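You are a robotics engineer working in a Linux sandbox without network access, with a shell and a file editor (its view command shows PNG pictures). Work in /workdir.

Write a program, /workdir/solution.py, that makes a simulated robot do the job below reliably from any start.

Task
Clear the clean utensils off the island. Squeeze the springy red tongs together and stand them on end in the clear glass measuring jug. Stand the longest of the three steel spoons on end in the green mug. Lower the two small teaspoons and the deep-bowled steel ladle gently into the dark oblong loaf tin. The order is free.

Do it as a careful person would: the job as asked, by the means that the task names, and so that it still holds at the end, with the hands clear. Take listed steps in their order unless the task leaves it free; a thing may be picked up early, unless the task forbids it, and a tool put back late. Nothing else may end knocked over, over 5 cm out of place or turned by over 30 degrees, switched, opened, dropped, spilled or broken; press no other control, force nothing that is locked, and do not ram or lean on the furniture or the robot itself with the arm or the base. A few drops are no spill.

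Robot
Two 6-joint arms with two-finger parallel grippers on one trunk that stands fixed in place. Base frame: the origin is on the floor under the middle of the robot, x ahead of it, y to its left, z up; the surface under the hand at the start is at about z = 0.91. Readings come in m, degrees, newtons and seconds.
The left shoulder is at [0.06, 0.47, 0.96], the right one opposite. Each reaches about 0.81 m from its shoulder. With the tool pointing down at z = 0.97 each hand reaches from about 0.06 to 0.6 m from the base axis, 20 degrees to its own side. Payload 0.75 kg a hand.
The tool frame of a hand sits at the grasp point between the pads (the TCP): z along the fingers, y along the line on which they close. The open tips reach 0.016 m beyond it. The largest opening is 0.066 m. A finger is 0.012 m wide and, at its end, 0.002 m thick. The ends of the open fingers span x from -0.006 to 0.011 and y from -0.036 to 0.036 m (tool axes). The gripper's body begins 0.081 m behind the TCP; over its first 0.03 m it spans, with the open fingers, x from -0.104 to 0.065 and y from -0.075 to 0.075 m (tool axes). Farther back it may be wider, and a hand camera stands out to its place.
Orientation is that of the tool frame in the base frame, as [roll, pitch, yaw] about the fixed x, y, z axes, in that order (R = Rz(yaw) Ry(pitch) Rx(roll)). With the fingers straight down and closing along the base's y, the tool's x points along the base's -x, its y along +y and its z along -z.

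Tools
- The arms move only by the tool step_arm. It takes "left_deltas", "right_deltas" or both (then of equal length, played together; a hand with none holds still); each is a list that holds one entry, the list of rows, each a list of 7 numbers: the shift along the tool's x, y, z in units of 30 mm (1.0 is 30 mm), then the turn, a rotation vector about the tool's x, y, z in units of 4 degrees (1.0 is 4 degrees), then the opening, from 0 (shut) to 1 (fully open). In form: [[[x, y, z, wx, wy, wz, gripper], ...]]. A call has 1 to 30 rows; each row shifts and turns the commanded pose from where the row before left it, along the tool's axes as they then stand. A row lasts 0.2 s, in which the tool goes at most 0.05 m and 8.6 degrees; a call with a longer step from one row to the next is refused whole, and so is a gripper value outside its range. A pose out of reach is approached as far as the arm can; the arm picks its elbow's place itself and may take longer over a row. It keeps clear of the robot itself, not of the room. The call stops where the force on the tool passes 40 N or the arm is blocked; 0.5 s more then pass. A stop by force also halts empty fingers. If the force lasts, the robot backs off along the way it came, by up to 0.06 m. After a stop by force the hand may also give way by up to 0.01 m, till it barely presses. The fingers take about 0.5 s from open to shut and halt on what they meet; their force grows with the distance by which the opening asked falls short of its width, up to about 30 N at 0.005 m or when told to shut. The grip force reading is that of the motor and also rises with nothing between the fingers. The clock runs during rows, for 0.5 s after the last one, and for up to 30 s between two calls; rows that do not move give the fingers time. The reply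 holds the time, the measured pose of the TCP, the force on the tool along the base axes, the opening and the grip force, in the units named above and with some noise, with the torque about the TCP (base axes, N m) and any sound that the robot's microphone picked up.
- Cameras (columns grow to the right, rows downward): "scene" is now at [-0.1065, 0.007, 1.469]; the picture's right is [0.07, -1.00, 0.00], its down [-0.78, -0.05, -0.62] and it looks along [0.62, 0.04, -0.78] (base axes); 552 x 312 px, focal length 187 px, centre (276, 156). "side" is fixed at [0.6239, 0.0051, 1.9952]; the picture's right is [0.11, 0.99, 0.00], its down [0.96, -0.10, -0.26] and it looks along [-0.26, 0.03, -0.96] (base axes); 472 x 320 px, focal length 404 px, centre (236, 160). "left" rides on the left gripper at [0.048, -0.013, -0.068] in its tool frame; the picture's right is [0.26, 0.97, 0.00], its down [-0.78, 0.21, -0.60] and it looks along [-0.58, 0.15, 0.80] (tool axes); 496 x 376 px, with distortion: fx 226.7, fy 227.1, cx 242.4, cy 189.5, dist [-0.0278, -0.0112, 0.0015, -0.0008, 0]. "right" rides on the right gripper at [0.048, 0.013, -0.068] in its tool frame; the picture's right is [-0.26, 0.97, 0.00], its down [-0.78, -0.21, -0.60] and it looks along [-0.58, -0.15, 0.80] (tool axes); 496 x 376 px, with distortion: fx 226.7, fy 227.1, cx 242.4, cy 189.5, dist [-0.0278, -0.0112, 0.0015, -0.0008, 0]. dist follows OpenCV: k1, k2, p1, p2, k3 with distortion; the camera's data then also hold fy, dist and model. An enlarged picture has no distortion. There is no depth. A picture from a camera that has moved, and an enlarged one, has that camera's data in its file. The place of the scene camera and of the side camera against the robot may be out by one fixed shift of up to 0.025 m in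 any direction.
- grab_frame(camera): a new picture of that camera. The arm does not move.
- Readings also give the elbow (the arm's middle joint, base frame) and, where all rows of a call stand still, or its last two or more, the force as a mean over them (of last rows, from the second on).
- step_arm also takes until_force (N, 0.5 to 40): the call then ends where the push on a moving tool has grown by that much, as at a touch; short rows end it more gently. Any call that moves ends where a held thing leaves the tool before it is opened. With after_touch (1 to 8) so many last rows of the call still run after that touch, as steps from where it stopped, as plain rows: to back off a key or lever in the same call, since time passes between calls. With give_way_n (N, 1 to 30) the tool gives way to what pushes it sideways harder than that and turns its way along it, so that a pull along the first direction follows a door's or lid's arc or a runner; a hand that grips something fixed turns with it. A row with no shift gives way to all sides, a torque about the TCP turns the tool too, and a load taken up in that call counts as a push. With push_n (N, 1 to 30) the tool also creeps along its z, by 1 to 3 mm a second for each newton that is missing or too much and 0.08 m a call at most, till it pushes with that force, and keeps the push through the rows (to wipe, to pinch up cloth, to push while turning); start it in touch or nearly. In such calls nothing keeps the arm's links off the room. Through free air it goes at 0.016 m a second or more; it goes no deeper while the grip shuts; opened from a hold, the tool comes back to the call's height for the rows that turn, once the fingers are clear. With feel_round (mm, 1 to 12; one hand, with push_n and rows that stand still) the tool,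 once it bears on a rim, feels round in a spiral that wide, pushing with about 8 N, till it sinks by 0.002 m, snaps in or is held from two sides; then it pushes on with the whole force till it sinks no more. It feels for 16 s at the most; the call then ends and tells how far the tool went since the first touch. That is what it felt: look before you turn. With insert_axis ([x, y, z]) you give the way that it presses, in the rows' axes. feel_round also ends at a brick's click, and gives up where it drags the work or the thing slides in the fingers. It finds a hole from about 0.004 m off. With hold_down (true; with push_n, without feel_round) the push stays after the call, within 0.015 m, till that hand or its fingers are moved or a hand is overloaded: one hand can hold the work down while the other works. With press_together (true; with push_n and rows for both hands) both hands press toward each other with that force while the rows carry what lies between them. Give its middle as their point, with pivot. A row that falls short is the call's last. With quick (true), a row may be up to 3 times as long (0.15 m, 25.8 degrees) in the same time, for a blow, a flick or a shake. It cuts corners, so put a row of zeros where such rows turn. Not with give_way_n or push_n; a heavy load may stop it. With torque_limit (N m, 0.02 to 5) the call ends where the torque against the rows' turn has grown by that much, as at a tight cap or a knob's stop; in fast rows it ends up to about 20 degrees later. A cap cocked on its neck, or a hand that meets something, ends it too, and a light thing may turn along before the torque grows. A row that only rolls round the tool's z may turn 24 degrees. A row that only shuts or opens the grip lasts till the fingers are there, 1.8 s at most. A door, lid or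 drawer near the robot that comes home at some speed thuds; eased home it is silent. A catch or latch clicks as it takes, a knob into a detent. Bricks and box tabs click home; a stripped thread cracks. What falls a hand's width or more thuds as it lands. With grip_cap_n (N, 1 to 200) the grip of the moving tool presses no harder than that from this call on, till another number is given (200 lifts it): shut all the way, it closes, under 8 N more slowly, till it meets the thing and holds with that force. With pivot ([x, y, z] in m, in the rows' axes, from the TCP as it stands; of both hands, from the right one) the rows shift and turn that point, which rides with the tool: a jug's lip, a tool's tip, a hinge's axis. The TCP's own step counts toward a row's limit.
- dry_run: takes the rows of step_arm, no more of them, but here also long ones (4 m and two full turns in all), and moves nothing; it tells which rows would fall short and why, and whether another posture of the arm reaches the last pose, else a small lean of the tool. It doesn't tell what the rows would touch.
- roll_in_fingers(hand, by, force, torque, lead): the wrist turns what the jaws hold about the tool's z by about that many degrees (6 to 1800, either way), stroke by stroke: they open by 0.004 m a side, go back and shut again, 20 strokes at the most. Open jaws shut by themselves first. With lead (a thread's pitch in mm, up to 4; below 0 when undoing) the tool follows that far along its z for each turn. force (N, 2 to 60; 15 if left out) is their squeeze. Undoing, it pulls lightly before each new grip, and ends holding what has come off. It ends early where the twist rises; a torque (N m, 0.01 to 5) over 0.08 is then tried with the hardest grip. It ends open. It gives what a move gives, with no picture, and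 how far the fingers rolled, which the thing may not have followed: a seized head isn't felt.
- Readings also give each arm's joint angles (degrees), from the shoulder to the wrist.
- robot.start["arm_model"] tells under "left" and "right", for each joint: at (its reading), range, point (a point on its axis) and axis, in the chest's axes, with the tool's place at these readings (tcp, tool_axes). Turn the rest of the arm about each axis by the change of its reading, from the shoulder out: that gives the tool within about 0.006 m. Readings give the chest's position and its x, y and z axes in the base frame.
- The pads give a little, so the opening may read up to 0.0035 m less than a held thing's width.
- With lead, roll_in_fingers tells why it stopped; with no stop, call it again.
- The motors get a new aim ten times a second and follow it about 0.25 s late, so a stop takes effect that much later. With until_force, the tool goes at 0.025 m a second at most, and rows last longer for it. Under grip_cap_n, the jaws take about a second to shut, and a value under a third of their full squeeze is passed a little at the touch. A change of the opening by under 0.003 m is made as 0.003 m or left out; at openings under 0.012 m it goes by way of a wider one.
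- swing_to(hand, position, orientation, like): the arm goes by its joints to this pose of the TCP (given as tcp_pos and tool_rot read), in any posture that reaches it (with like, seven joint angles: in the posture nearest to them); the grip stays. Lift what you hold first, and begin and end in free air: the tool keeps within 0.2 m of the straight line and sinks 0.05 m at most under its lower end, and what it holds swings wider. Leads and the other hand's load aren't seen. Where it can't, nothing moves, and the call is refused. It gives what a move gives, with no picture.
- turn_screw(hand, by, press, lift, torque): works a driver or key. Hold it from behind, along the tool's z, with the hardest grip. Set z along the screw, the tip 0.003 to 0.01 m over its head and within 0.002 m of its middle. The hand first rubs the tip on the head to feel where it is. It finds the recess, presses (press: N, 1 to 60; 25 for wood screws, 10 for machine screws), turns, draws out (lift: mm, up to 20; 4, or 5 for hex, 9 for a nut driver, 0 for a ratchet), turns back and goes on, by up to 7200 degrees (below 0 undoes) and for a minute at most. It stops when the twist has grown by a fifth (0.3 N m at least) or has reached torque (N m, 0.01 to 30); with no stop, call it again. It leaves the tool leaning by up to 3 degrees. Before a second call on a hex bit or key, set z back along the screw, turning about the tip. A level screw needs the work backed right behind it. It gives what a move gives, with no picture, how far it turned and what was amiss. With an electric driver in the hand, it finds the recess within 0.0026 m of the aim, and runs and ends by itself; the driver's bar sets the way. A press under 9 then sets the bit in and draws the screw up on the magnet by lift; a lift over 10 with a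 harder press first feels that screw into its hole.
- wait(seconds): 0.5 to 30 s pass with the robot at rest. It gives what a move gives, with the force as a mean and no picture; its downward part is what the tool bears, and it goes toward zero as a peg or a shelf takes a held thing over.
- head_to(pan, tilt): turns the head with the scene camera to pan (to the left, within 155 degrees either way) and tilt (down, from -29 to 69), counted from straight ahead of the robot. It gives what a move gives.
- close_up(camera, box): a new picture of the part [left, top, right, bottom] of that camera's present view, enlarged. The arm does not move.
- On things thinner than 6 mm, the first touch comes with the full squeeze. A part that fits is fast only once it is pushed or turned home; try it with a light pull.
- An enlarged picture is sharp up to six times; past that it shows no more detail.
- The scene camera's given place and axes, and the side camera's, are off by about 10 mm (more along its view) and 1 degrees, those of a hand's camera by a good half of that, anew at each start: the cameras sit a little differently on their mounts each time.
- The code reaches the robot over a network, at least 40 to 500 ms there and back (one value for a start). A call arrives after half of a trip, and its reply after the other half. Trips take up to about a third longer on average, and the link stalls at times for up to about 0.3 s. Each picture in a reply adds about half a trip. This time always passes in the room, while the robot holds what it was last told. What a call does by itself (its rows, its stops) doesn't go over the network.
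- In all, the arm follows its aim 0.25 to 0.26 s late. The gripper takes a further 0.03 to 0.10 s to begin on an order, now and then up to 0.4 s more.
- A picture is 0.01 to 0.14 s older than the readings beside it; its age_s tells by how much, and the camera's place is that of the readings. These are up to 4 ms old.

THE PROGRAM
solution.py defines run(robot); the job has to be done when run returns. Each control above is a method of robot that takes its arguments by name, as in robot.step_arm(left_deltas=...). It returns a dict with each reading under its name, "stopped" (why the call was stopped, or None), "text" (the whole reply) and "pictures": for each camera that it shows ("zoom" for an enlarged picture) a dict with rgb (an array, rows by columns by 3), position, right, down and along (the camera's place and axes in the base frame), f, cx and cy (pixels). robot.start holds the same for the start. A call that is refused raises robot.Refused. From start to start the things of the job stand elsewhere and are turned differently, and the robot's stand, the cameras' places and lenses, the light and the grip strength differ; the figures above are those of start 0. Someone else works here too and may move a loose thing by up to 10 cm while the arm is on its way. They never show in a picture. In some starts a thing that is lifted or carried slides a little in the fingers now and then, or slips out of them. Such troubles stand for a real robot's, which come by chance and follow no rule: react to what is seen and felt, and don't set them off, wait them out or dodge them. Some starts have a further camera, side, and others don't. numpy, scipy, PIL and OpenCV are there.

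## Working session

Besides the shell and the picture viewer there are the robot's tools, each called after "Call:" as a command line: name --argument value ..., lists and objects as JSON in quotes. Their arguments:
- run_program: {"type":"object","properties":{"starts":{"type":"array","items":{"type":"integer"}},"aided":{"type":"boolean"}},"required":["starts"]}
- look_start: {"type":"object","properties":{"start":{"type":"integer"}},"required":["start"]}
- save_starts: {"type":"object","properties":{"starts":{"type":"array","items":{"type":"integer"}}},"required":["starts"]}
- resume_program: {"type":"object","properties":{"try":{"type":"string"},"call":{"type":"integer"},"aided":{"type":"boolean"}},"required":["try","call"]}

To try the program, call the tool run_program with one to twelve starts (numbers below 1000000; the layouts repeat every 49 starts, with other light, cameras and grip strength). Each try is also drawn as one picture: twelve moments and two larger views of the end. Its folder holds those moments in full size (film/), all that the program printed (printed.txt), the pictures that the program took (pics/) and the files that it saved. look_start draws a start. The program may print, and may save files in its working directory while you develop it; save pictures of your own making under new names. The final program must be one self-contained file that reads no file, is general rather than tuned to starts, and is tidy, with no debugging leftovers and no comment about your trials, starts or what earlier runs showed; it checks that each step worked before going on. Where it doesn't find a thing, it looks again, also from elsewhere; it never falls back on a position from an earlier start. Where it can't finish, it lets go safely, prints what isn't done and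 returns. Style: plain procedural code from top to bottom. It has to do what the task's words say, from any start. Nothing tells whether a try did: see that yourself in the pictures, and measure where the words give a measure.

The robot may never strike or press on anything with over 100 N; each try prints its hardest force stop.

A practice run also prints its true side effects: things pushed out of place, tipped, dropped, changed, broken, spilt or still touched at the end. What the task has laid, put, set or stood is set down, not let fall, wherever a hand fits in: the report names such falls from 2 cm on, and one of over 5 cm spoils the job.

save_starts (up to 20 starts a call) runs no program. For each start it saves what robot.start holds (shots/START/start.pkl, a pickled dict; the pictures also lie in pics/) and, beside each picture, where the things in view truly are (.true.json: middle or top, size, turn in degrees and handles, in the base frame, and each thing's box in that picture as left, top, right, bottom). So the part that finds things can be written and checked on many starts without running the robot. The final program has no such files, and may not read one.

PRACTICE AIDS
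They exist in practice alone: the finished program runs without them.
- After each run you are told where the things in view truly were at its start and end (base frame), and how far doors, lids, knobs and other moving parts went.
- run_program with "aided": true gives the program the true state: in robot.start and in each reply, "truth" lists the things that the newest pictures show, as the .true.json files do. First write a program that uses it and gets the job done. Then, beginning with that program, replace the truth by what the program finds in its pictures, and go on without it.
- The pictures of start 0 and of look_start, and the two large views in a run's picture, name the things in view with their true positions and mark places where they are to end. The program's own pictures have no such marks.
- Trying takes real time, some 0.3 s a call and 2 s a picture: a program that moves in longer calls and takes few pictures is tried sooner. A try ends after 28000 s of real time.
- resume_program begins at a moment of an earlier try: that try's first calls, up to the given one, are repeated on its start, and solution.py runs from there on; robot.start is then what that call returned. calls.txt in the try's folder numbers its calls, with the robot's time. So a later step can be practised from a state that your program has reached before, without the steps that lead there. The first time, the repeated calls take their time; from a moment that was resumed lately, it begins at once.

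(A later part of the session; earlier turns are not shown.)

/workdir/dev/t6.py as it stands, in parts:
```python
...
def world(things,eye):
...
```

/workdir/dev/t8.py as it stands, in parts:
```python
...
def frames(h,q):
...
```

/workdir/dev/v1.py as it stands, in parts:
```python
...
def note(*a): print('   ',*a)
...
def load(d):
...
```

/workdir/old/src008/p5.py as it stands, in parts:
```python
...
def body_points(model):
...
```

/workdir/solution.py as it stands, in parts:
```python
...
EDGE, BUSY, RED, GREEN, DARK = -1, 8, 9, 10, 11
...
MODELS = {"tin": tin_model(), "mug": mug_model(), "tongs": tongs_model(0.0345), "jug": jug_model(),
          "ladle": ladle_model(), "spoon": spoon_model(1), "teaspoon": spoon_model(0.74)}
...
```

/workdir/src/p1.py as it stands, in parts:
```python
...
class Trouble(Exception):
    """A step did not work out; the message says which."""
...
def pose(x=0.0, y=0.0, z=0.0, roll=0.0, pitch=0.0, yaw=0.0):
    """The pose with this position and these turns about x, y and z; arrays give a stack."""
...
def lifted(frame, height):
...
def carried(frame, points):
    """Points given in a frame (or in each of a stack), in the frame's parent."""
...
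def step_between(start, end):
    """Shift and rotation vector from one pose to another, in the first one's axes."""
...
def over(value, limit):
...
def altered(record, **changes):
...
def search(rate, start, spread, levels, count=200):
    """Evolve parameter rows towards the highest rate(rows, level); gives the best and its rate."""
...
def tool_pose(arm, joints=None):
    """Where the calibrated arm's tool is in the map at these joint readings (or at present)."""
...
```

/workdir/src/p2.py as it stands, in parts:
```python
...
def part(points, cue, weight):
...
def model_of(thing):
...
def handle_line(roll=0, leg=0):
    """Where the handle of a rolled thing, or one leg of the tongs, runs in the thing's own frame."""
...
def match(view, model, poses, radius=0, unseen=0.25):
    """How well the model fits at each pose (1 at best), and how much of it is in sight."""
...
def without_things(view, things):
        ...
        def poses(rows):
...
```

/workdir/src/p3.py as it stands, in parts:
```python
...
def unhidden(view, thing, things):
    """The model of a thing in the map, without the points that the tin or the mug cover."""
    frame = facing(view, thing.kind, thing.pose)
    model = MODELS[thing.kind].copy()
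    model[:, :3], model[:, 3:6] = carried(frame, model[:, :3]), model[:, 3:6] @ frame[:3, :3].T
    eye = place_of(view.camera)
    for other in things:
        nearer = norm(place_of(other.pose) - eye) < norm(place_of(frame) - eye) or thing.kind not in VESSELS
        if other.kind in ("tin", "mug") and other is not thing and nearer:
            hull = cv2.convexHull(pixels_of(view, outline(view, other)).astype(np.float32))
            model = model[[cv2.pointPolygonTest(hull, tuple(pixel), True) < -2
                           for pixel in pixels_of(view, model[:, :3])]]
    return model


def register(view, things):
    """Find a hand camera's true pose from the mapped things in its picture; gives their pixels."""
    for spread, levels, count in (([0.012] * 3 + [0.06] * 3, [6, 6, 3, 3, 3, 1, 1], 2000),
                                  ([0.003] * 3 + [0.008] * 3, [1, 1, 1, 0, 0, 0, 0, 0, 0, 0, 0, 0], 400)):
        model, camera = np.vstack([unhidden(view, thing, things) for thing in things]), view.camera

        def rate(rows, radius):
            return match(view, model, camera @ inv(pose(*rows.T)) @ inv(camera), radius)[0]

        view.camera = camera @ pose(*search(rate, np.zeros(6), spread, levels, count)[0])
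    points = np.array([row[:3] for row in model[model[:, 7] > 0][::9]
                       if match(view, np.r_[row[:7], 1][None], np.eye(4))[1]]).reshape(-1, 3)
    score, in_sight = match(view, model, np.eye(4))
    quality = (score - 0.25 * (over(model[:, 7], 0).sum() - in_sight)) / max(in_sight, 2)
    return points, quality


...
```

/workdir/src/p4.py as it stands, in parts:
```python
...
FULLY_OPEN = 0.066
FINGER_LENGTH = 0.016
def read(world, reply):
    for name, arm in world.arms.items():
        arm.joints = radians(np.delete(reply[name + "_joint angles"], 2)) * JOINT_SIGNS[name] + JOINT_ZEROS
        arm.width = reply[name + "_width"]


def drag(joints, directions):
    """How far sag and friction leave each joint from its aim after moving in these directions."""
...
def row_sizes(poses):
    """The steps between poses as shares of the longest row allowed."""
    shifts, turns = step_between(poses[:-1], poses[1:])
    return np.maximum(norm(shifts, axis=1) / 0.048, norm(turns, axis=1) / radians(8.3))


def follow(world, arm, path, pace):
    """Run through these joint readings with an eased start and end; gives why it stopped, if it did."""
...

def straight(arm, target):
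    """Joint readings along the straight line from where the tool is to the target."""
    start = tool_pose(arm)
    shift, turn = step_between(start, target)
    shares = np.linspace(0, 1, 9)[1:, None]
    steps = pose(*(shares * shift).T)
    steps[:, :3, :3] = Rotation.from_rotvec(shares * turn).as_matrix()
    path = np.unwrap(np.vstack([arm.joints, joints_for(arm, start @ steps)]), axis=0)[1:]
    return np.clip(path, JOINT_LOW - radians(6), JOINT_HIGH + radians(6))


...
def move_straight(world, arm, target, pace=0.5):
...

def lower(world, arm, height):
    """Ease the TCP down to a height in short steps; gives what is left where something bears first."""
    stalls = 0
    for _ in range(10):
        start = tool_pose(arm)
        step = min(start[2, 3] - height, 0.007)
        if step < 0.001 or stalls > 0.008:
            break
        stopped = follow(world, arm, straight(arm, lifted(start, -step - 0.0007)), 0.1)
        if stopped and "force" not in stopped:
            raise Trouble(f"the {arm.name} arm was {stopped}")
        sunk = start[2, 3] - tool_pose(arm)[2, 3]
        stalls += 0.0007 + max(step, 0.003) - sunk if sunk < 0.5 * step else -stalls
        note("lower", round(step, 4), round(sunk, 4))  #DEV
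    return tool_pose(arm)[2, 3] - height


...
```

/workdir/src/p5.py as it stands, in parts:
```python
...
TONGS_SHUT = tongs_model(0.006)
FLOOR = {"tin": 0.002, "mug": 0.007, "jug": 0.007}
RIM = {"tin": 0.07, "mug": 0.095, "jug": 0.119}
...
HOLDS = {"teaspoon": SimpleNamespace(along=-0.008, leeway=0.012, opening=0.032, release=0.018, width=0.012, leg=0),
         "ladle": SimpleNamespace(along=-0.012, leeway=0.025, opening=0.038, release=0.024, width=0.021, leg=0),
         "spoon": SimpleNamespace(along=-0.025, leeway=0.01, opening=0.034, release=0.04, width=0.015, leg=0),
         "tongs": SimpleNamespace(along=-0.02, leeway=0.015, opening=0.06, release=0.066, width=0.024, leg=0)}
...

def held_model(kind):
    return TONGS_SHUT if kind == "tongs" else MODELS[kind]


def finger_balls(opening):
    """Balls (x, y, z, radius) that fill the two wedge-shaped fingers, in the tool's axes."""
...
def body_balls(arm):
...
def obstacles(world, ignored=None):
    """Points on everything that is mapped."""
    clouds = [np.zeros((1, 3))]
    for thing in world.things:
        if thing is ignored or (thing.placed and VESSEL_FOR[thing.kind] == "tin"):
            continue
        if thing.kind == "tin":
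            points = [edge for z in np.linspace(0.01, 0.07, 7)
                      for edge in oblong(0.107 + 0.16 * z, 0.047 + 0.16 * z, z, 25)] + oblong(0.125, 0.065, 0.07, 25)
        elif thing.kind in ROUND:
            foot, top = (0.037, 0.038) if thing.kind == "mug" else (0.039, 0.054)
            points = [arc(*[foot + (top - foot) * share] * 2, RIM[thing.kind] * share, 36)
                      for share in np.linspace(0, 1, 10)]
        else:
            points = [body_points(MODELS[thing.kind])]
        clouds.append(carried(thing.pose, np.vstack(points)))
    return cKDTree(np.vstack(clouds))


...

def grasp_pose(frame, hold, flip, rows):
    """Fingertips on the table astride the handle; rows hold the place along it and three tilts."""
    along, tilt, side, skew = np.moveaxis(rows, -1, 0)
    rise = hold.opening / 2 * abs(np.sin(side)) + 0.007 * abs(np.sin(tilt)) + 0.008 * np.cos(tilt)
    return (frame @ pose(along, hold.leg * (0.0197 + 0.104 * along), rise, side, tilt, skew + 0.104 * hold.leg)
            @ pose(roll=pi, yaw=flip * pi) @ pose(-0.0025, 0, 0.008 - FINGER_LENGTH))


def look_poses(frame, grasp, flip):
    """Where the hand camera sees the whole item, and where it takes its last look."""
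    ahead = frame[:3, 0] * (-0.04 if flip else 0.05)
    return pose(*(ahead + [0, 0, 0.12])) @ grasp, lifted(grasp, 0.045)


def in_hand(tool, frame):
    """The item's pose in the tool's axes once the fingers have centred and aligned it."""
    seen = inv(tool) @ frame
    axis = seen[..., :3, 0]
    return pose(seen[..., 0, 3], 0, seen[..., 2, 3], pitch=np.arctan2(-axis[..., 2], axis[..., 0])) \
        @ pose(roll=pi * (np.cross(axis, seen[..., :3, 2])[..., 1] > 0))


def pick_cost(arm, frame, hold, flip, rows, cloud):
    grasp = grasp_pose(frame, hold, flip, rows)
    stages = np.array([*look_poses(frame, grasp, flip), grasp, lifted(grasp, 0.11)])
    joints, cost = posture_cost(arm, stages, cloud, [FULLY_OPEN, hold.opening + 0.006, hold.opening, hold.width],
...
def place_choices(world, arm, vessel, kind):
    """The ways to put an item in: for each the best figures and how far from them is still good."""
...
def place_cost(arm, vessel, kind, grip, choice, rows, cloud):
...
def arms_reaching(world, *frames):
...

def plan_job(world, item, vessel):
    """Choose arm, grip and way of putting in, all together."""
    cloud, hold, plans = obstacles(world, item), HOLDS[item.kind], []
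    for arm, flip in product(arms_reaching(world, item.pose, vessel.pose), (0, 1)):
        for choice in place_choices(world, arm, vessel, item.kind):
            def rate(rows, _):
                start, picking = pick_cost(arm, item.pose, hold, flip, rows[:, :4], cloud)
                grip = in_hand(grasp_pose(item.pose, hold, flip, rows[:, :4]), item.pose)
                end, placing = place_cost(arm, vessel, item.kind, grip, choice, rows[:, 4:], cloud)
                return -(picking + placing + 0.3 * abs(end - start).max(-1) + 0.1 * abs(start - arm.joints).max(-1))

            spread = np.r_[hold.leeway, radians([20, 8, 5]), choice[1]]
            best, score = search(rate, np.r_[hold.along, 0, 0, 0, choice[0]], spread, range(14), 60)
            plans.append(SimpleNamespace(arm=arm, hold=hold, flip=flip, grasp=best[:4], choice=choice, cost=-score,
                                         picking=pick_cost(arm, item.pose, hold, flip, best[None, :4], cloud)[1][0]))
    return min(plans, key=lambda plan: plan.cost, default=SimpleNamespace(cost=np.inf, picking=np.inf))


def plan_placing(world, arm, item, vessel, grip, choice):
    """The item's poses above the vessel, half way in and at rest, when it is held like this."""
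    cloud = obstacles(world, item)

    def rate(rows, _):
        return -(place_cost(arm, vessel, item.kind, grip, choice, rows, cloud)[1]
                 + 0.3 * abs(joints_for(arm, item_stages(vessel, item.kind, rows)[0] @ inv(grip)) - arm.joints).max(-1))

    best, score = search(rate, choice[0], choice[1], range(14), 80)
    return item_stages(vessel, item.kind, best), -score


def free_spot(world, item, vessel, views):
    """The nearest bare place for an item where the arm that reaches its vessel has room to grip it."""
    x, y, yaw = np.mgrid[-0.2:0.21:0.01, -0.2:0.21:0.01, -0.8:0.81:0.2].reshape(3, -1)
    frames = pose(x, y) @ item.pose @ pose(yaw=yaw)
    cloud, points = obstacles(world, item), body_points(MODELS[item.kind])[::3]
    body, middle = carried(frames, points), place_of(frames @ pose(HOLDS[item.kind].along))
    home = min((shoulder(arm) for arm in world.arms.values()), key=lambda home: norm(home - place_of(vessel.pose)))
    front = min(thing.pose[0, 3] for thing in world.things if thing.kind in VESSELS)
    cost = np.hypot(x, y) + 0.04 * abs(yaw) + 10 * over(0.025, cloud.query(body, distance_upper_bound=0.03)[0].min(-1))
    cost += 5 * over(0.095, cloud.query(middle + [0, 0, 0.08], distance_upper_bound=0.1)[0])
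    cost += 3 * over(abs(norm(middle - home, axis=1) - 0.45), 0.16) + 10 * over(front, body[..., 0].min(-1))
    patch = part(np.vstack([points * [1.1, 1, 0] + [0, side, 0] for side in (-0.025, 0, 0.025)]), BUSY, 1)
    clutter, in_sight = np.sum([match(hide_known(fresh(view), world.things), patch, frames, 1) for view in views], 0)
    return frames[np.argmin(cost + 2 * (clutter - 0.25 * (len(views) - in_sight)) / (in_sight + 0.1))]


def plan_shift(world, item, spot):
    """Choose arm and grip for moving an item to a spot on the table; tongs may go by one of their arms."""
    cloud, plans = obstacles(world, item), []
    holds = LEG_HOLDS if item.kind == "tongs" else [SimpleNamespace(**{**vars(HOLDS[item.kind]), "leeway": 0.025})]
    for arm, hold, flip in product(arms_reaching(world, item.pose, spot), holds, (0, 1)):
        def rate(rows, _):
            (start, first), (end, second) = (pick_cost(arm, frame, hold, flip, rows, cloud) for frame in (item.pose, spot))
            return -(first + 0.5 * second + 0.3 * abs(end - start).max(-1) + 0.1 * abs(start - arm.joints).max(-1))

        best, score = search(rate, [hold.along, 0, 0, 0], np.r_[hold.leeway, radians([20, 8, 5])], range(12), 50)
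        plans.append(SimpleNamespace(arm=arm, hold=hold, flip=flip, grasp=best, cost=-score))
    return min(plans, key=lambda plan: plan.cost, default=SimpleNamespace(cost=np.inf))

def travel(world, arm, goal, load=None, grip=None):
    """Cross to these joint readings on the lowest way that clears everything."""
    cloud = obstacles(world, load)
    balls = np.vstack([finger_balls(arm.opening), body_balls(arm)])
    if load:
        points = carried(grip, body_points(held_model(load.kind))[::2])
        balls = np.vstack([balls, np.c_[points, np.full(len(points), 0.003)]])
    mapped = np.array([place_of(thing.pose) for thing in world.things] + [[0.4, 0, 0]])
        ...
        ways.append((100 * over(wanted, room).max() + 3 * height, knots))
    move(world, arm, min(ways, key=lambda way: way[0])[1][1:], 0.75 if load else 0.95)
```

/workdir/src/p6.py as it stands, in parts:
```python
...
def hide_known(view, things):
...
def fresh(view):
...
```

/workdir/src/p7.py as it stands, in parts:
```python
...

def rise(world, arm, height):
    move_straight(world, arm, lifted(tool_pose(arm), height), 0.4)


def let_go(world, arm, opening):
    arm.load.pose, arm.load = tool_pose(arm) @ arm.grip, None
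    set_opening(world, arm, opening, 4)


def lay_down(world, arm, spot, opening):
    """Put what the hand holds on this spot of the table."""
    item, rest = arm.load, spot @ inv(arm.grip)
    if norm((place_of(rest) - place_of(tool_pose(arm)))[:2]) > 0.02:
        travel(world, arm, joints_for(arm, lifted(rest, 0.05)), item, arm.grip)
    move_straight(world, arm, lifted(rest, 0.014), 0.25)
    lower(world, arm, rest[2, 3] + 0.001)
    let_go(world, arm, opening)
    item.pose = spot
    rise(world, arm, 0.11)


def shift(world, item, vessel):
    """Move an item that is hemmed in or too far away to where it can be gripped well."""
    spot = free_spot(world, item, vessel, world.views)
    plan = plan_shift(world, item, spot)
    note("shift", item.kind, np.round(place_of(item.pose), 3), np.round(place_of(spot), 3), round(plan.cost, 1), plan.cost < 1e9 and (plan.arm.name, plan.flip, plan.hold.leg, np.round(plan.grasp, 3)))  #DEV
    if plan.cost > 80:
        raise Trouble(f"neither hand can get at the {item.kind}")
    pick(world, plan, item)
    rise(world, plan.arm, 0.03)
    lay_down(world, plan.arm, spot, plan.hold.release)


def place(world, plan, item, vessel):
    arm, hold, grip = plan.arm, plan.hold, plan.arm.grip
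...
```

```bash
cd /workdir && export OMP_NUM_THREADS=1 OPENBLAS_NUM_THREADS=1 && cat dev/lo.py; python dev/lo.py runs/008_start0 runs/008_start33 runs/008_start16 runs/008_start15 2>&1 | cut -c1-230 | head -70; cat runs/008_start0/notes.txt | cut -c1-200 | head -90
```

```text
import sys,pickle,numpy as np
for d in sys.argv[1:]:
    L=[l for l in pickle.load(open(d+'/log.pkl','rb')) if l[0]!='keep']; seq=[]; kind=''
    for ln in open(d+'/notes.txt'):
        w=ln.split()
        if len(w)<2: continue
        if w[1]=='plan': kind=w[2]
        if w[1]=='lower':
            n=int(w[0]); h='left' if 'left_deltas' in L[n-1][1] else 'right'; f=L[n-1][2][h+'_wrist_force'][2]
            if not seq: seq.append('F%d'%L[n-2][2][h+'_wrist_force'][2])
            seq.append('%.1f>%.1f(%d)'%(float(w[2])*1e3,float(w[3])*1e3,f))
        elif seq and w[1]!='STOP':
            if any(float(s.split('>')[1].split('(')[0])<0.6*float(s.split('>')[0]) for s in seq[1:]): print(d[14:],kind[:4],w[1],' '.join(seq))
            seq=[]
0 teas set F5 7.0>7.4(6) 6.5>2.3(16) 4.2>0.7(24)
0 spoo set F-10 7.0>7.4(2) 3.8>1.0(3) 2.8>3.5(3)
0 tong set F4 7.0>7.0(4) 7.0>4.7(5) 2.8>-0.7(7) 3.5>0.0(8)
0 ladl touch F4 7.0>6.0(6) 5.9>3.4(13) 2.5>-0.7(17) 3.2>0.7(21) 2.5>-0.0(24)
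0 ladl set F5 7.0>7.1(6) 6.6>5.0(10) 1.6>0.0(17) 1.6>0.1(22) 1.5>0.3(24)
33 teas set F7 7.0>7.8(7) 5.8>1.6(17) 4.2>0.5(21)
16 teas touch F6 7.0>7.1(7) 5.2>3.7(15) 1.5>-0.0(22) 1.5>-0.1(27) 1.7>0.2(31)
16 teas touch F7 7.0>8.5(7) 4.7>3.1(17) 1.6>-0.1(25) 1.7>-0.1(30) 1.8>-0.1(36)
16 ladl touch F6 7.0>7.7(4) 6.7>2.6(9) 4.1>-0.8(17)
16 tong set F4 7.0>1.0(6) 7.0>1.3(8)
16 ladl touch F5 7.0>10.4(0) 2.5>-0.4(7) 2.9>-0.6(15)
16 teas touch F7 7.0>8.1(7) 5.8>4.1(17) 1.7>-0.0(24) 1.7>-0.2(29) 1.9>-0.1(35)
15 teas touch F6 7.0>8.6(7) 4.9>3.8(10) 1.1>0.5(15)
8 level 0.69 0.0012
9 find tin None [(0.68), (0.5), (0.49), (0.48)] [(0.67)] [ 0.301 -0.191  0.91 ]
10 find mug None [(0.74), (0.74), (0.73), (0.72)] [(0.73)] [0.645 0.015 0.91 ]
11 find tongs None [(0.72), (0.72), (0.69), (0.46)] [(0.78)] [ 0.439 -0.342  0.91 ]
12 find jug None [(0.46), (0.46), (0.45), (0.43)] [(0.42)] [ 0.587 -0.191  0.91 ]
14 find ladle None [(0.37), (0.37), (0.36), (0.32)] [(0.41), (0.2)] [ 0.532 -0.365  0.91 ]
15 find spoon None [(0.42), (0.42), (0.15), (0.14)] [(0.44)] [0.392 0.02  0.91 ]
16 find teaspoon None [(0.51), (0.37), (0.37), (0.35)] [(0.5)] [0.487 0.134 0.91 ]
17 find teaspoon None [(0.36), (0.35), (0.22), (0.21)] [(0.41)] [0.309 0.073 0.91 ]
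19 sighting left 0.37 32 [ 0.0092 -0.0167  0.0016]
21 sighting left 0.41 24 [-0.0072 -0.0023 -0.0073]
24 sighting left 0.39 26 [-0.0066 -0.002  -0.0013]
26 sighting left 0.37 35 [ 0.0035  0.0019 -0.0006]
28 sighting left 0.41 31 [ 0.0052  0.0006 -0.0003]
30 sighting left 0.34 39 [0.0044 0.0009 0.0038]
30 arm [ 0.2 -0.2 -0.4 -0.2  1.4  1.5] [0.0001 0.0075 0.0066]
32 sighting right 0.53 21 [0.0056 0.0044 0.0044]
34 sighting right 0.52 20 [-0.0271  0.011  -0.0046]
37 sighting right 0.46 29 [0.0019 0.0032 0.0032]
39 sighting right 0.52 21 [-0.0019  0.0039  0.0071]
41 sighting right 0.49 13 [ 0.0104 -0.0047 -0.0007]
43 sighting right 0.38 31 [-0.0037  0.0095  0.0128]
43 arm [ 1.9  1.3 -1.1 -7.  -1.7  3.8] [0.0012 0.0058 0.0024]
43 plan teaspoon 14.9 4.8 ('left', 1, (0.01), array([23., -0.,  1.]))
48 look 0.01 teaspoon 0.42 [-0.0003 -0.0031  0.    ]
50 look 0.004 teaspoon 0.53 [0.0002 0.002  0.    ]
51 down [-0.0001  0.0005 -0.0004]
52 down [-0.0016 -0.0012 -0.0003]
53 lower 0.007 0.0074
54 lower 0.0053 0.0058
54 touch -0.0005 [-0.0011 -0.002  -0.0005]
55 shut 0.0044 [ 0.0005  0.0004 -0.001 ]
57 placing 9.6 [[-67.0, 50.0, 34.0, -11.0, 61.0, -154.0], [-67.0, 58.0, 34.0, -11.0, 62.0, -153.0]]
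61 above 0.0044 [ 0.0039 -0.0038  0.0028]
64 lower 0.007 0.0119
65 lower 0.0041 0.0025
66 lower 0.0017 0.002
66 set down -0.0004 [-0.0027 -0.0029  0.0026] 0.0044
76 plan teaspoon 2.4 0.5 ('right', 0, (-0.008), array([-11.,  -2.,   0.]))
81 look 0.01 teaspoon 0.55 [ 0.0003 -0.0003  0.    ]
83 look 0.004 teaspoon 0.42 [-0.0008  0.0004  0.    ]
84 down [-0.0011  0.0042  0.005 ]
85 down [ 0.0012 -0.0042 -0.0024]
86 lower 0.007 0.0105
86 touch -0.0 [ 0.0027 -0.0028  0.0001]
87 shut 0.0056 [-0.0002  0.0004 -0.0004]
89 placing 1.5 [[42.0, 6.0, 94.0, 11.0, 69.0, 129.0], [42.0, 12.0, 106.0, 12.0, 51.0, 127.0]]
93 above 0.0056 [-0.0022  0.0006 -0.0018]
96 lower 0.007 0.0074
97 lower 0.0065 0.0023
98 lower 0.0042 0.0007
98 set down 0.0035 [0.0004 0.0038 0.0065] 0.0056
108 plan ladle 0.3 0.0 ('right', 1, (-0.012), array([0., 0., 0.]))
113 look 0.01 ladle 0.28 [ 0.0031 -0.0017  0.    ]
115 look 0.004 ladle 0.2 [-0.0004  0.0011  0.    ]
115 TROUBLE the ladle is not where it was
122 find ladle None [(0.38), (0.38), (0.37), (0.32)] [(0.4), (0.2)] [ 0.532 -0.365  0.91 ]
122 plan ladle 0.3 0.0 ('right', 1, (-0.012), array([0., 0., 0.]))
127 look 0.01 ladle 0.29 [ 0.002  -0.0035  0.    ]
129 look 0.004 ladle 0.21 [0.0006 0.0007 0.    ]
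129 TROUBLE the ladle is not where it was
136 find ladle None [(0.39), (0.38), (0.37), (0.32)] [(0.41), (0.21)] [ 0.532 -0.365  0.91 ]
136 plan spoon 7.4 1.2 ('left', 0, (-0.027), array([7., 5., 3.]))
141 look 0.01 spoon 0.52 [-0.0002 -0.0044  0.    ]
143 look 0.004 spoon 0.34 [0.0001 0.0012 0.    ]
144 down [0.0051 0.0018 0.0012]
145 down [-0.004  -0.0028 -0.0004]
146 lower 0.007 0.0074
147 lower 0.0054 0.0055
147 touch -0.0001 [-0.0042 -0.0038 -0.0003]
148 shut 0.0081 [-0.0006  0.0009 -0.0009]
150 placing 5.7 [[-34.0, 59.0, 19.0, -36.0, 25.0, 35.0], [-34.0, 57.0, 45.0, -98.0, 14.0, 100.0]]
154 above 0.0081 [-0.0001  0.0003 -0.0002]
157 lower 0.007 0.0074
158 lower 0.0038 0.001
159 lower 0.0028 0.0035
159 set down -0.0007 [-0.0004  0.0023  0.0023] 0.0081
169 plan tongs 0.7 0.0 ('right', 1, (-0.02), array([-3., -0.,  0.]))
174 look 0.01 tongs 0.5 [-0.0014  0.0008  0.    ]
176 look 0.004 tongs 0.5 [-0.0006  0.0026  0.    ]
177 down [ 0.0019 -0.0016 -0.0007]
178 down [-0.0022  0.0022 -0.001 ]
179 lower 0.0069 0.0074
179 touch -0.0005 [-0.0029  0.0029  0.0046]
180 shut 0.0115 [-0.0008  0.0001  0.    ]
182 placing 0.5 [[32.0, 29.0, 54.0, -35.0, 36.0, -139.0], [32.0, 32.0, 75.0, -77.0, 24.0, -92.0]]
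186 above 0.0115 [-0.0005  0.0048 -0.0026]
189 lower 0.007 0.007
190 lower 0.007 0.0047
191 lower 0.0028 -0.0007
```

```bash
cd /workdir && python - <<'E'
s=open('src/p3.py').read()
s=s.replace("model = MODELS[thing.kind].copy()","model = model_of(thing).copy()")
s=s.replace('''    score, in_sight = match(view, model, np.eye(4))
    quality = (score - 0.25 * (over(model[:, 7], 0).sum() - in_sight)) / max(in_sight, 2)
    return points, quality
''','''    score, in_sight = match(view, model, np.eye(4), 0, 0)
    return points, score / max(in_sight, 2)
''')
s=s.replace('"""Find a hand camera\'s true pose from the mapped things in its picture; gives their pixels."""','"""Find a hand camera\'s true pose from the mapped things; gives points in sight and how well they fit."""')
open('src/p3.py','w').write(s)

s=open('src/p4.py').read()
s=s.replace('''        arm.width = reply[name + "_width"]
''','''        arm.width, arm.upward_force = reply[name + "_width"], reply[name + "_wrist_force"][2]


def send(world, arm, shifts, turns, openings):
    """Play rows on one arm; gives why it stopped, if it did."""
    rows = np.c_[shifts / 0.03, degrees(turns) / 4, np.broadcast_to(openings, len(shifts)) / FULLY_OPEN]
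    for first in range(0, len(rows), 30):
        reply = world.robot.step_arm(**{arm.name + "_deltas": [rows[first:first + 30].tolist()]})
        read(world, reply)
        if reply["stopped"]:
            arm.aim = arm.joints
            return reply["stopped"]
    return None
''')
a=s.index("    shifts, turns = step_between(poses[:-1], poses[1:])\n    rows = np.c_[shifts / 0.03, degrees(turns) / 4, np.full"); b=s.index("def straight")
s=s[:a]+'''    stopped = send(world, arm, *step_between(poses[:-1], poses[1:]), arm.opening)
    if not stopped:
        arm.aim = arm.joints - drag(arm.joints, arm.directions)
    return stopped


'''+s[b:]
a=s.index("def lower")
s=s[:a]+'''def rise(world, arm, height):
    move_straight(world, arm, lifted(tool_pose(arm), height), 0.4)


def lower(world, arm, height):
    """Ease the TCP down to a height in short steps; gives what is left where something bears first."""
    touch, behind = np.clip(arm.upward_force, 6, 20) + 5, 0
    for _ in range(16):
        start = tool_pose(arm)
        step = min(start[2, 3] - height, 0.005) + 0.0007
        if step < 0.0017:
            break
        stopped = follow(world, arm, straight(arm, lifted(start, -step)), 0.1)
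        if stopped and "force" not in stopped:
            raise Trouble(f"the {arm.name} arm was {stopped}")
        lag = step - (start[2, 3] - tool_pose(arm)[2, 3])
        behind = behind + lag if lag > 0.0015 else 0
        note("lower", round(step, 4), round(step - lag, 4), arm.upward_force)  #DEV
        if behind > 0.007 or (behind and arm.upward_force > touch):
            if not stopped:
                send(world, arm, tool_pose(arm)[2:3, :3] * min(behind - 0.001, 0.005), np.zeros((1, 3)), arm.opening)
            note("relieved", round(behind, 4), arm.upward_force)  #DEV
            break
    return tool_pose(arm)[2, 3] - height


def set_opening(world, arm, opening, steps=1):
    arm.opening, still = opening, np.zeros((steps, 3))
    for _ in range(3):
        if not send(world, arm, still, still, np.linspace(np.clip(arm.width, 0, FULLY_OPEN), opening, steps + 1)[1:]):
            return


'''
open('src/p4.py','w').write(s)

s=open('src/p5.py').read()
s=s.replace('''def held_model(kind):
    return TONGS_SHUT if kind == "tongs" else MODELS[kind]
''','''def held_model(arm):
    return TONGS_SHUT if arm.load.kind == "tongs" and not arm.hold.leg else model_of(arm.load)


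def handle_of(item, hold):
    return item.pose @ handle_line(item.roll, hold.leg)
''')
s=s.replace('''                      for share in np.linspace(0, 1, 10)]
        else:
            points = [body_points(MODELS[thing.kind])]''','''                      for share in np.linspace(0, 1, 10)] + [HANDLES[thing.kind]]
        else:
            points = [body_points(model_of(thing))]''')
s=s.replace('''def grasp_pose(frame, hold, flip, rows):''','''def grasp_pose(handle, hold, flip, rows):''')
s=s.replace('''    rise = hold.opening / 2 * abs(np.sin(side)) + 0.007 * abs(np.sin(tilt)) + 0.008 * np.cos(tilt)
    return (frame @ pose(along, hold.leg * (0.0197 + 0.104 * along), rise, side, tilt, skew + 0.104 * hold.leg)
            @ pose(roll=pi, yaw=flip * pi) @ pose(-0.0025, 0, 0.008 - FINGER_LENGTH))
''','''    height = hold.opening / 2 * abs(np.sin(side)) + 0.007 * abs(np.sin(tilt)) + 0.008 * np.cos(tilt)
    return handle @ pose(along, 0, height, side, tilt, skew) @ pose(roll=pi, yaw=flip * pi) @ inv(PADS)
''')
s=s.replace('''FLOOR = {''','''PADS = pose(0.0025, 0, 0.008)
FLOOR = {''',1)
s=s.replace('''def look_poses(frame, grasp, flip):''','''def look_poses(handle, grasp, flip):''').replace("ahead = frame[:3, 0] *","ahead = handle[:3, 0] *")
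s=s.replace('''def in_hand(tool, frame):
    """The item's pose in the tool's axes once the fingers have centred and aligned it."""
    seen = inv(tool) @ frame
    axis = seen[..., :3, 0]
    return pose(seen[..., 0, 3], 0, seen[..., 2, 3], pitch=np.arctan2(-axis[..., 2], axis[..., 0])) \\
        @ pose(roll=pi * (np.cross(axis, seen[..., :3, 2])[..., 1] > 0))


def pick_cost(arm, frame, hold, flip, rows, cloud):
    grasp = grasp_pose(frame, hold, flip, rows)
    stages = np.array([*look_poses(frame, grasp, flip), grasp, lifted(grasp, 0.11)])''','''def in_hand(tool, handle):
    """The handle's pose in the tool's axes once the fingers have centred and aligned it."""
    seen = inv(tool) @ handle
    axis = seen[..., :3, 0]
    return (pose(seen[..., 0, 3], 0, seen[..., 2, 3], pitch=np.arctan2(-axis[..., 2], axis[..., 0]))
            @ pose(roll=pi * (np.cross(axis, seen[..., :3, 2])[..., 1] > 0)))


def pick_cost(arm, handle, hold, flip, rows, cloud):
    grasp = grasp_pose(handle, hold, flip, rows)
    stages = np.array([*look_poses(handle, grasp, flip), grasp, lifted(grasp, LIFT)])''')
s=s.replace('''PADS = pose(0.0025, 0, 0.008)
''','''PADS = pose(0.0025, 0, 0.008)
LIFT = 0.11
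''')
a=s.index("def plan_job"); b=s.index("def free_spot")
s=s[:a]+'''def plan_job(world, item, vessel):
    """Choose the arm and the grip that suit both picking the item up and putting it in."""
    cloud, hold, plans = obstacles(world, item), HOLDS[item.kind], []
    hold = altered(hold, along=hold.along + hold.leeway * (0, 0, -0.5, 0.5)[world.failures.count(item.kind) % 4])
    handle = handle_of(item, hold)
    for arm, flip in product(arms_reaching(world, item.pose, vessel.pose), (0, 1)):
        for choice in place_choices(world, arm, vessel, item.kind):
            def rate(rows, _):
                start, picking = pick_cost(arm, handle, hold, flip, rows[:, :4], cloud)
                grip = in_hand(grasp_pose(handle, hold, flip, rows[:, :4]), handle) @ inv(handle_line(item.roll))
                end, placing = place_cost(arm, vessel, item.kind, grip, choice, rows[:, 4:], cloud)
                return -(picking + placing + 0.3 * abs(end - start).max(-1) + 0.1 * abs(start - arm.joints).max(-1))

            spread = np.r_[hold.leeway, radians([20, 8, 5]), choice[1]]
            best, score = search(rate, np.r_[hold.along, 0, 0, 0, choice[0]], spread, range(14), 60)
            plans.append(SimpleNamespace(arm=arm, hold=hold, flip=flip, grasp=best[:4], cost=-score,
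                                         picking=pick_cost(arm, handle, hold, flip, best[None, :4], cloud)[1][0]))
    return min(plans, key=lambda plan: plan.cost, default=SimpleNamespace(cost=np.inf, picking=np.inf))


def plan_placing(world, arm, vessel):
    """The best figures for putting the item in as it is now held, and what speaks against them."""
    cloud, kind, plans = obstacles(world, arm.load), arm.load.kind, []
    for choice in place_choices(world, arm, vessel, kind):
        def rate(rows, _):
            joints, cost = place_cost(arm, vessel, kind, arm.grip, choice, rows, cloud)
            return -(cost + 0.5 * abs(joints - arm.joints).max(-1))

        plans.append(search(rate, choice[0], choice[1], range(14), 80))
    figures, score = max(plans, key=lambda plan: plan[1])
    return figures, -score


'''+s[b:]
s=s.replace("def free_spot(world, item, vessel, views):","def free_spot(world, item, vessel):")
s=s.replace("body_points(MODELS[item.kind])[::3]","body_points(model_of(item))[::3]")
s=s.replace('''    patch = part(np.vstack([points * [1.1, 1, 0] + [0, side, 0] for side in (-0.025, 0, 0.025)]), BUSY, 1)
    clutter, in_sight = np.sum([match(hide_known(fresh(view), world.things), patch, frames, 1) for view in views], 0)
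    return frames[np.argmin(cost + 2 * (clutter - 0.25 * (len(views) - in_sight)) / (in_sight + 0.1))]
''','''    area = part(np.vstack([points * [1.1, 1, 0] + [0, side, 0] for side in (-0.025, 0, 0.025)]), BUSY, 1)
    clutter, in_sight = np.sum([match(without_things(view, world.things), area, frames, 1, 0) for view in world.views], 0)
    return frames[np.argmin(cost + 2 * clutter / (in_sight + 0.1))]
''')
s=s.replace('''[SimpleNamespace(**{**vars(HOLDS[item.kind]), "leeway": 0.025})]''','''[altered(HOLDS[item.kind], leeway=0.025)]''')
s=s.replace('''            (start, first), (end, second) = (pick_cost(arm, frame, hold, flip, rows, cloud) for frame in (item.pose, spot))
''','''            start, first = pick_cost(arm, handle_of(item, hold), hold, flip, rows, cloud)
            end, second = pick_cost(arm, handle_of(altered(item, pose=spot), hold), hold, flip, rows, cloud)
''')
s=s.replace('''def travel(world, arm, goal, load=None, grip=None):
    """Cross to these joint readings on the lowest way that clears everything."""
    cloud = obstacles(world, load)
    balls = np.vstack([finger_balls(arm.opening), body_balls(arm)])
    if load:
        points = carried(grip, body_points(held_model(load.kind))[::2])
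        balls = np.vstack([balls, np.c_[points, np.full(len(points), 0.003)]])''','''def travel(world, arm, goal):
    """Cross to these joint readings on the lowest way that clears everything, even if the load swings a little."""
    cloud = obstacles(world, arm.load)
    balls = np.vstack([finger_balls(arm.opening), body_balls(arm)])
    if arm.load:
        points = carried(arm.grip, body_points(held_model(arm))[::2])
        balls = np.vstack([balls, np.c_[points, 0.003 + 0.2 * norm(points, axis=1)]])''')
s=s.replace("0.75 if load else 0.95","0.75 if arm.load else 0.95")
open('src/p5.py','w').write(s)
E
sed -n '/^def travel/,$p' src/p5.py; cat dev/pl.py; cat dev/lk.py
```

```text
def travel(world, arm, goal):
    """Cross to these joint readings on the lowest way that clears everything, even if the load swings a little."""
    cloud = obstacles(world, arm.load)
    balls = np.vstack([finger_balls(arm.opening), body_balls(arm)])
    if arm.load:
        points = carried(arm.grip, body_points(held_model(arm))[::2])
        balls = np.vstack([balls, np.c_[points, 0.003 + 0.2 * norm(points, axis=1)]])
    mapped = np.array([place_of(thing.pose) for thing in world.things] + [[0.4, 0, 0]])
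    ends = np.array([arm.joints, np.clip(goal, JOINT_LOW - radians(6), JOINT_HIGH + radians(6))])
    ways = []
    for height in np.arange(0, 0.21, 0.02):
        raised = np.unwrap([ends, joints_for(arm, lifted(tool_pose(arm, ends), height))], axis=0)[1]
        raised = np.clip(raised, JOINT_LOW - radians(6), JOINT_HIGH + radians(6))
        knots = np.array([ends[0], 0.9 * raised[0] + 0.1 * raised[1], 0.1 * raised[0] + 0.9 * raised[1], ends[1]])
        gap, under = gaps(arm, between(knots, np.r_[0:1:5j, 1:2:25j, 2:3:5j]), cloud, balls)
        unmapped = (under[..., 0] > mapped[:, 0].max() + 0.08) | (abs(under[..., 1]) > abs(mapped[:, 1]).max() + 0.1)
        room = np.minimum(gap, under[..., 2] - TABLE - np.where(unmapped, 0.13, 0.06)).min(-1)
        wanted = np.minimum(0.03, np.interp(np.arange(35), [0, 5, 29, 34], [room[0], 0.03, 0.03, room[-1]]))
        ways.append((100 * over(wanted, room).max() + 3 * height, knots))
    move(world, arm, min(ways, key=lambda way: way[0])[1][1:], 0.75 if arm.load else 0.95)


exec(open('dev/v1.py').read())
import json
def layout(s):
    T=[]
    for f in glob.glob(f'shots/{s}/pics/*.true.json'):
        j=json.load(open(f)); T.append(j if isinstance(j,list) else j.get('things',j))
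    T=truths(T)
    for t in T: t.placed=False
    return T
def arms(): return {h:SimpleNamespace(name=h,base=np.eye(4),offsets=np.zeros(6),joints=radians([-60*SIDE[h],-20,90,0,80,0])) for h in SIDE}
if __name__=='__main__':
  for s in eval(sys.argv[1]):
    w=SimpleNamespace(things=layout(s),arms=arms()); t0=time.time(); o=''
    for k in("teaspoon","teaspoon","ladle","spoon","tongs"):
        it=[t for t in w.things if t.kind==k and not t.placed]
        if not it or not of_kind(w,VESSEL_FOR[k]): o+=' | none'; continue
        it=it[0]; v=of_kind(w,VESSEL_FOR[k])[0]; p=plan_job(w,it,v)
        if p.picking>14:
            sp=free_spot(w,it,v,[SimpleNamespace(camera=pose(),focal=1,centre=np.zeros(2),seen=np.zeros((9,9),np.float32),cues=np.zeros((12,9,9),np.float32),widened={})]); q=plan_shift(w,it,sp)
            o+=' | SHIFT(%.0f) %s %.0f° %s%d %.1f'%(p.picking,np.round(place_of(sp-it.pose)[:2]*100),degrees(step_between(it.pose,sp)[1][2]),q.arm.name[0],q.hold.leg,q.cost); it.pose=sp; p=plan_job(w,it,v)
        g=in_hand(grasp_pose(it.pose,p.hold,p.flip,p.grasp),it.pose); st,c=plan_placing(w,p.arm,it,v,g,p.choice); it.pose=st[2]; it.placed=True
        o+=' | %s %.0f/%.0f %.0f,%.0f'%(p.arm.name[0],p.picking,c,*degrees(p.grasp[1:3]))
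    print('%2d %.0fs'%(s,time.time()-t0)+o,flush=True)
exec(open('dev/v1.py').read())
def revive(v):
    v.cues=cue_maps(v.rgb); v.widened={}; return v
ims=[]
for d in sys.argv[3:]:
    for l in pickle.load(open(d+'/log.pkl','rb')):
        if l[0]=='keep' and l[1]=='look' and l[2]['kind'] in sys.argv[1].split(',') and l[2]['score']<float(sys.argv[2]):
            k=l[2]; v=revive(k['views'][0]); im=(v.rgb[:,:,::-1]*(0.6+0.4*v.seen[...,None])).astype(np.uint8)
            m=MODELS[k['kind']]
            for u in pixels_of(v,carried(k['pose'],m[m[:,7]>0,:3])): cv2.circle(im,(int(u[0]),int(u[1])),1,(0,255,255),-1)
            s,seen=match(v,m,k['pose'])
            cv2.putText(im,'%s %.3f m%.2f seen%.2f l%.2f'%(d[9:],k['spread'],s,seen,k['score']),(5,15),0,0.5,(0,255,255),1)
            ims.append(im)
sheet(ims[:16],4,sc=0.9)
```

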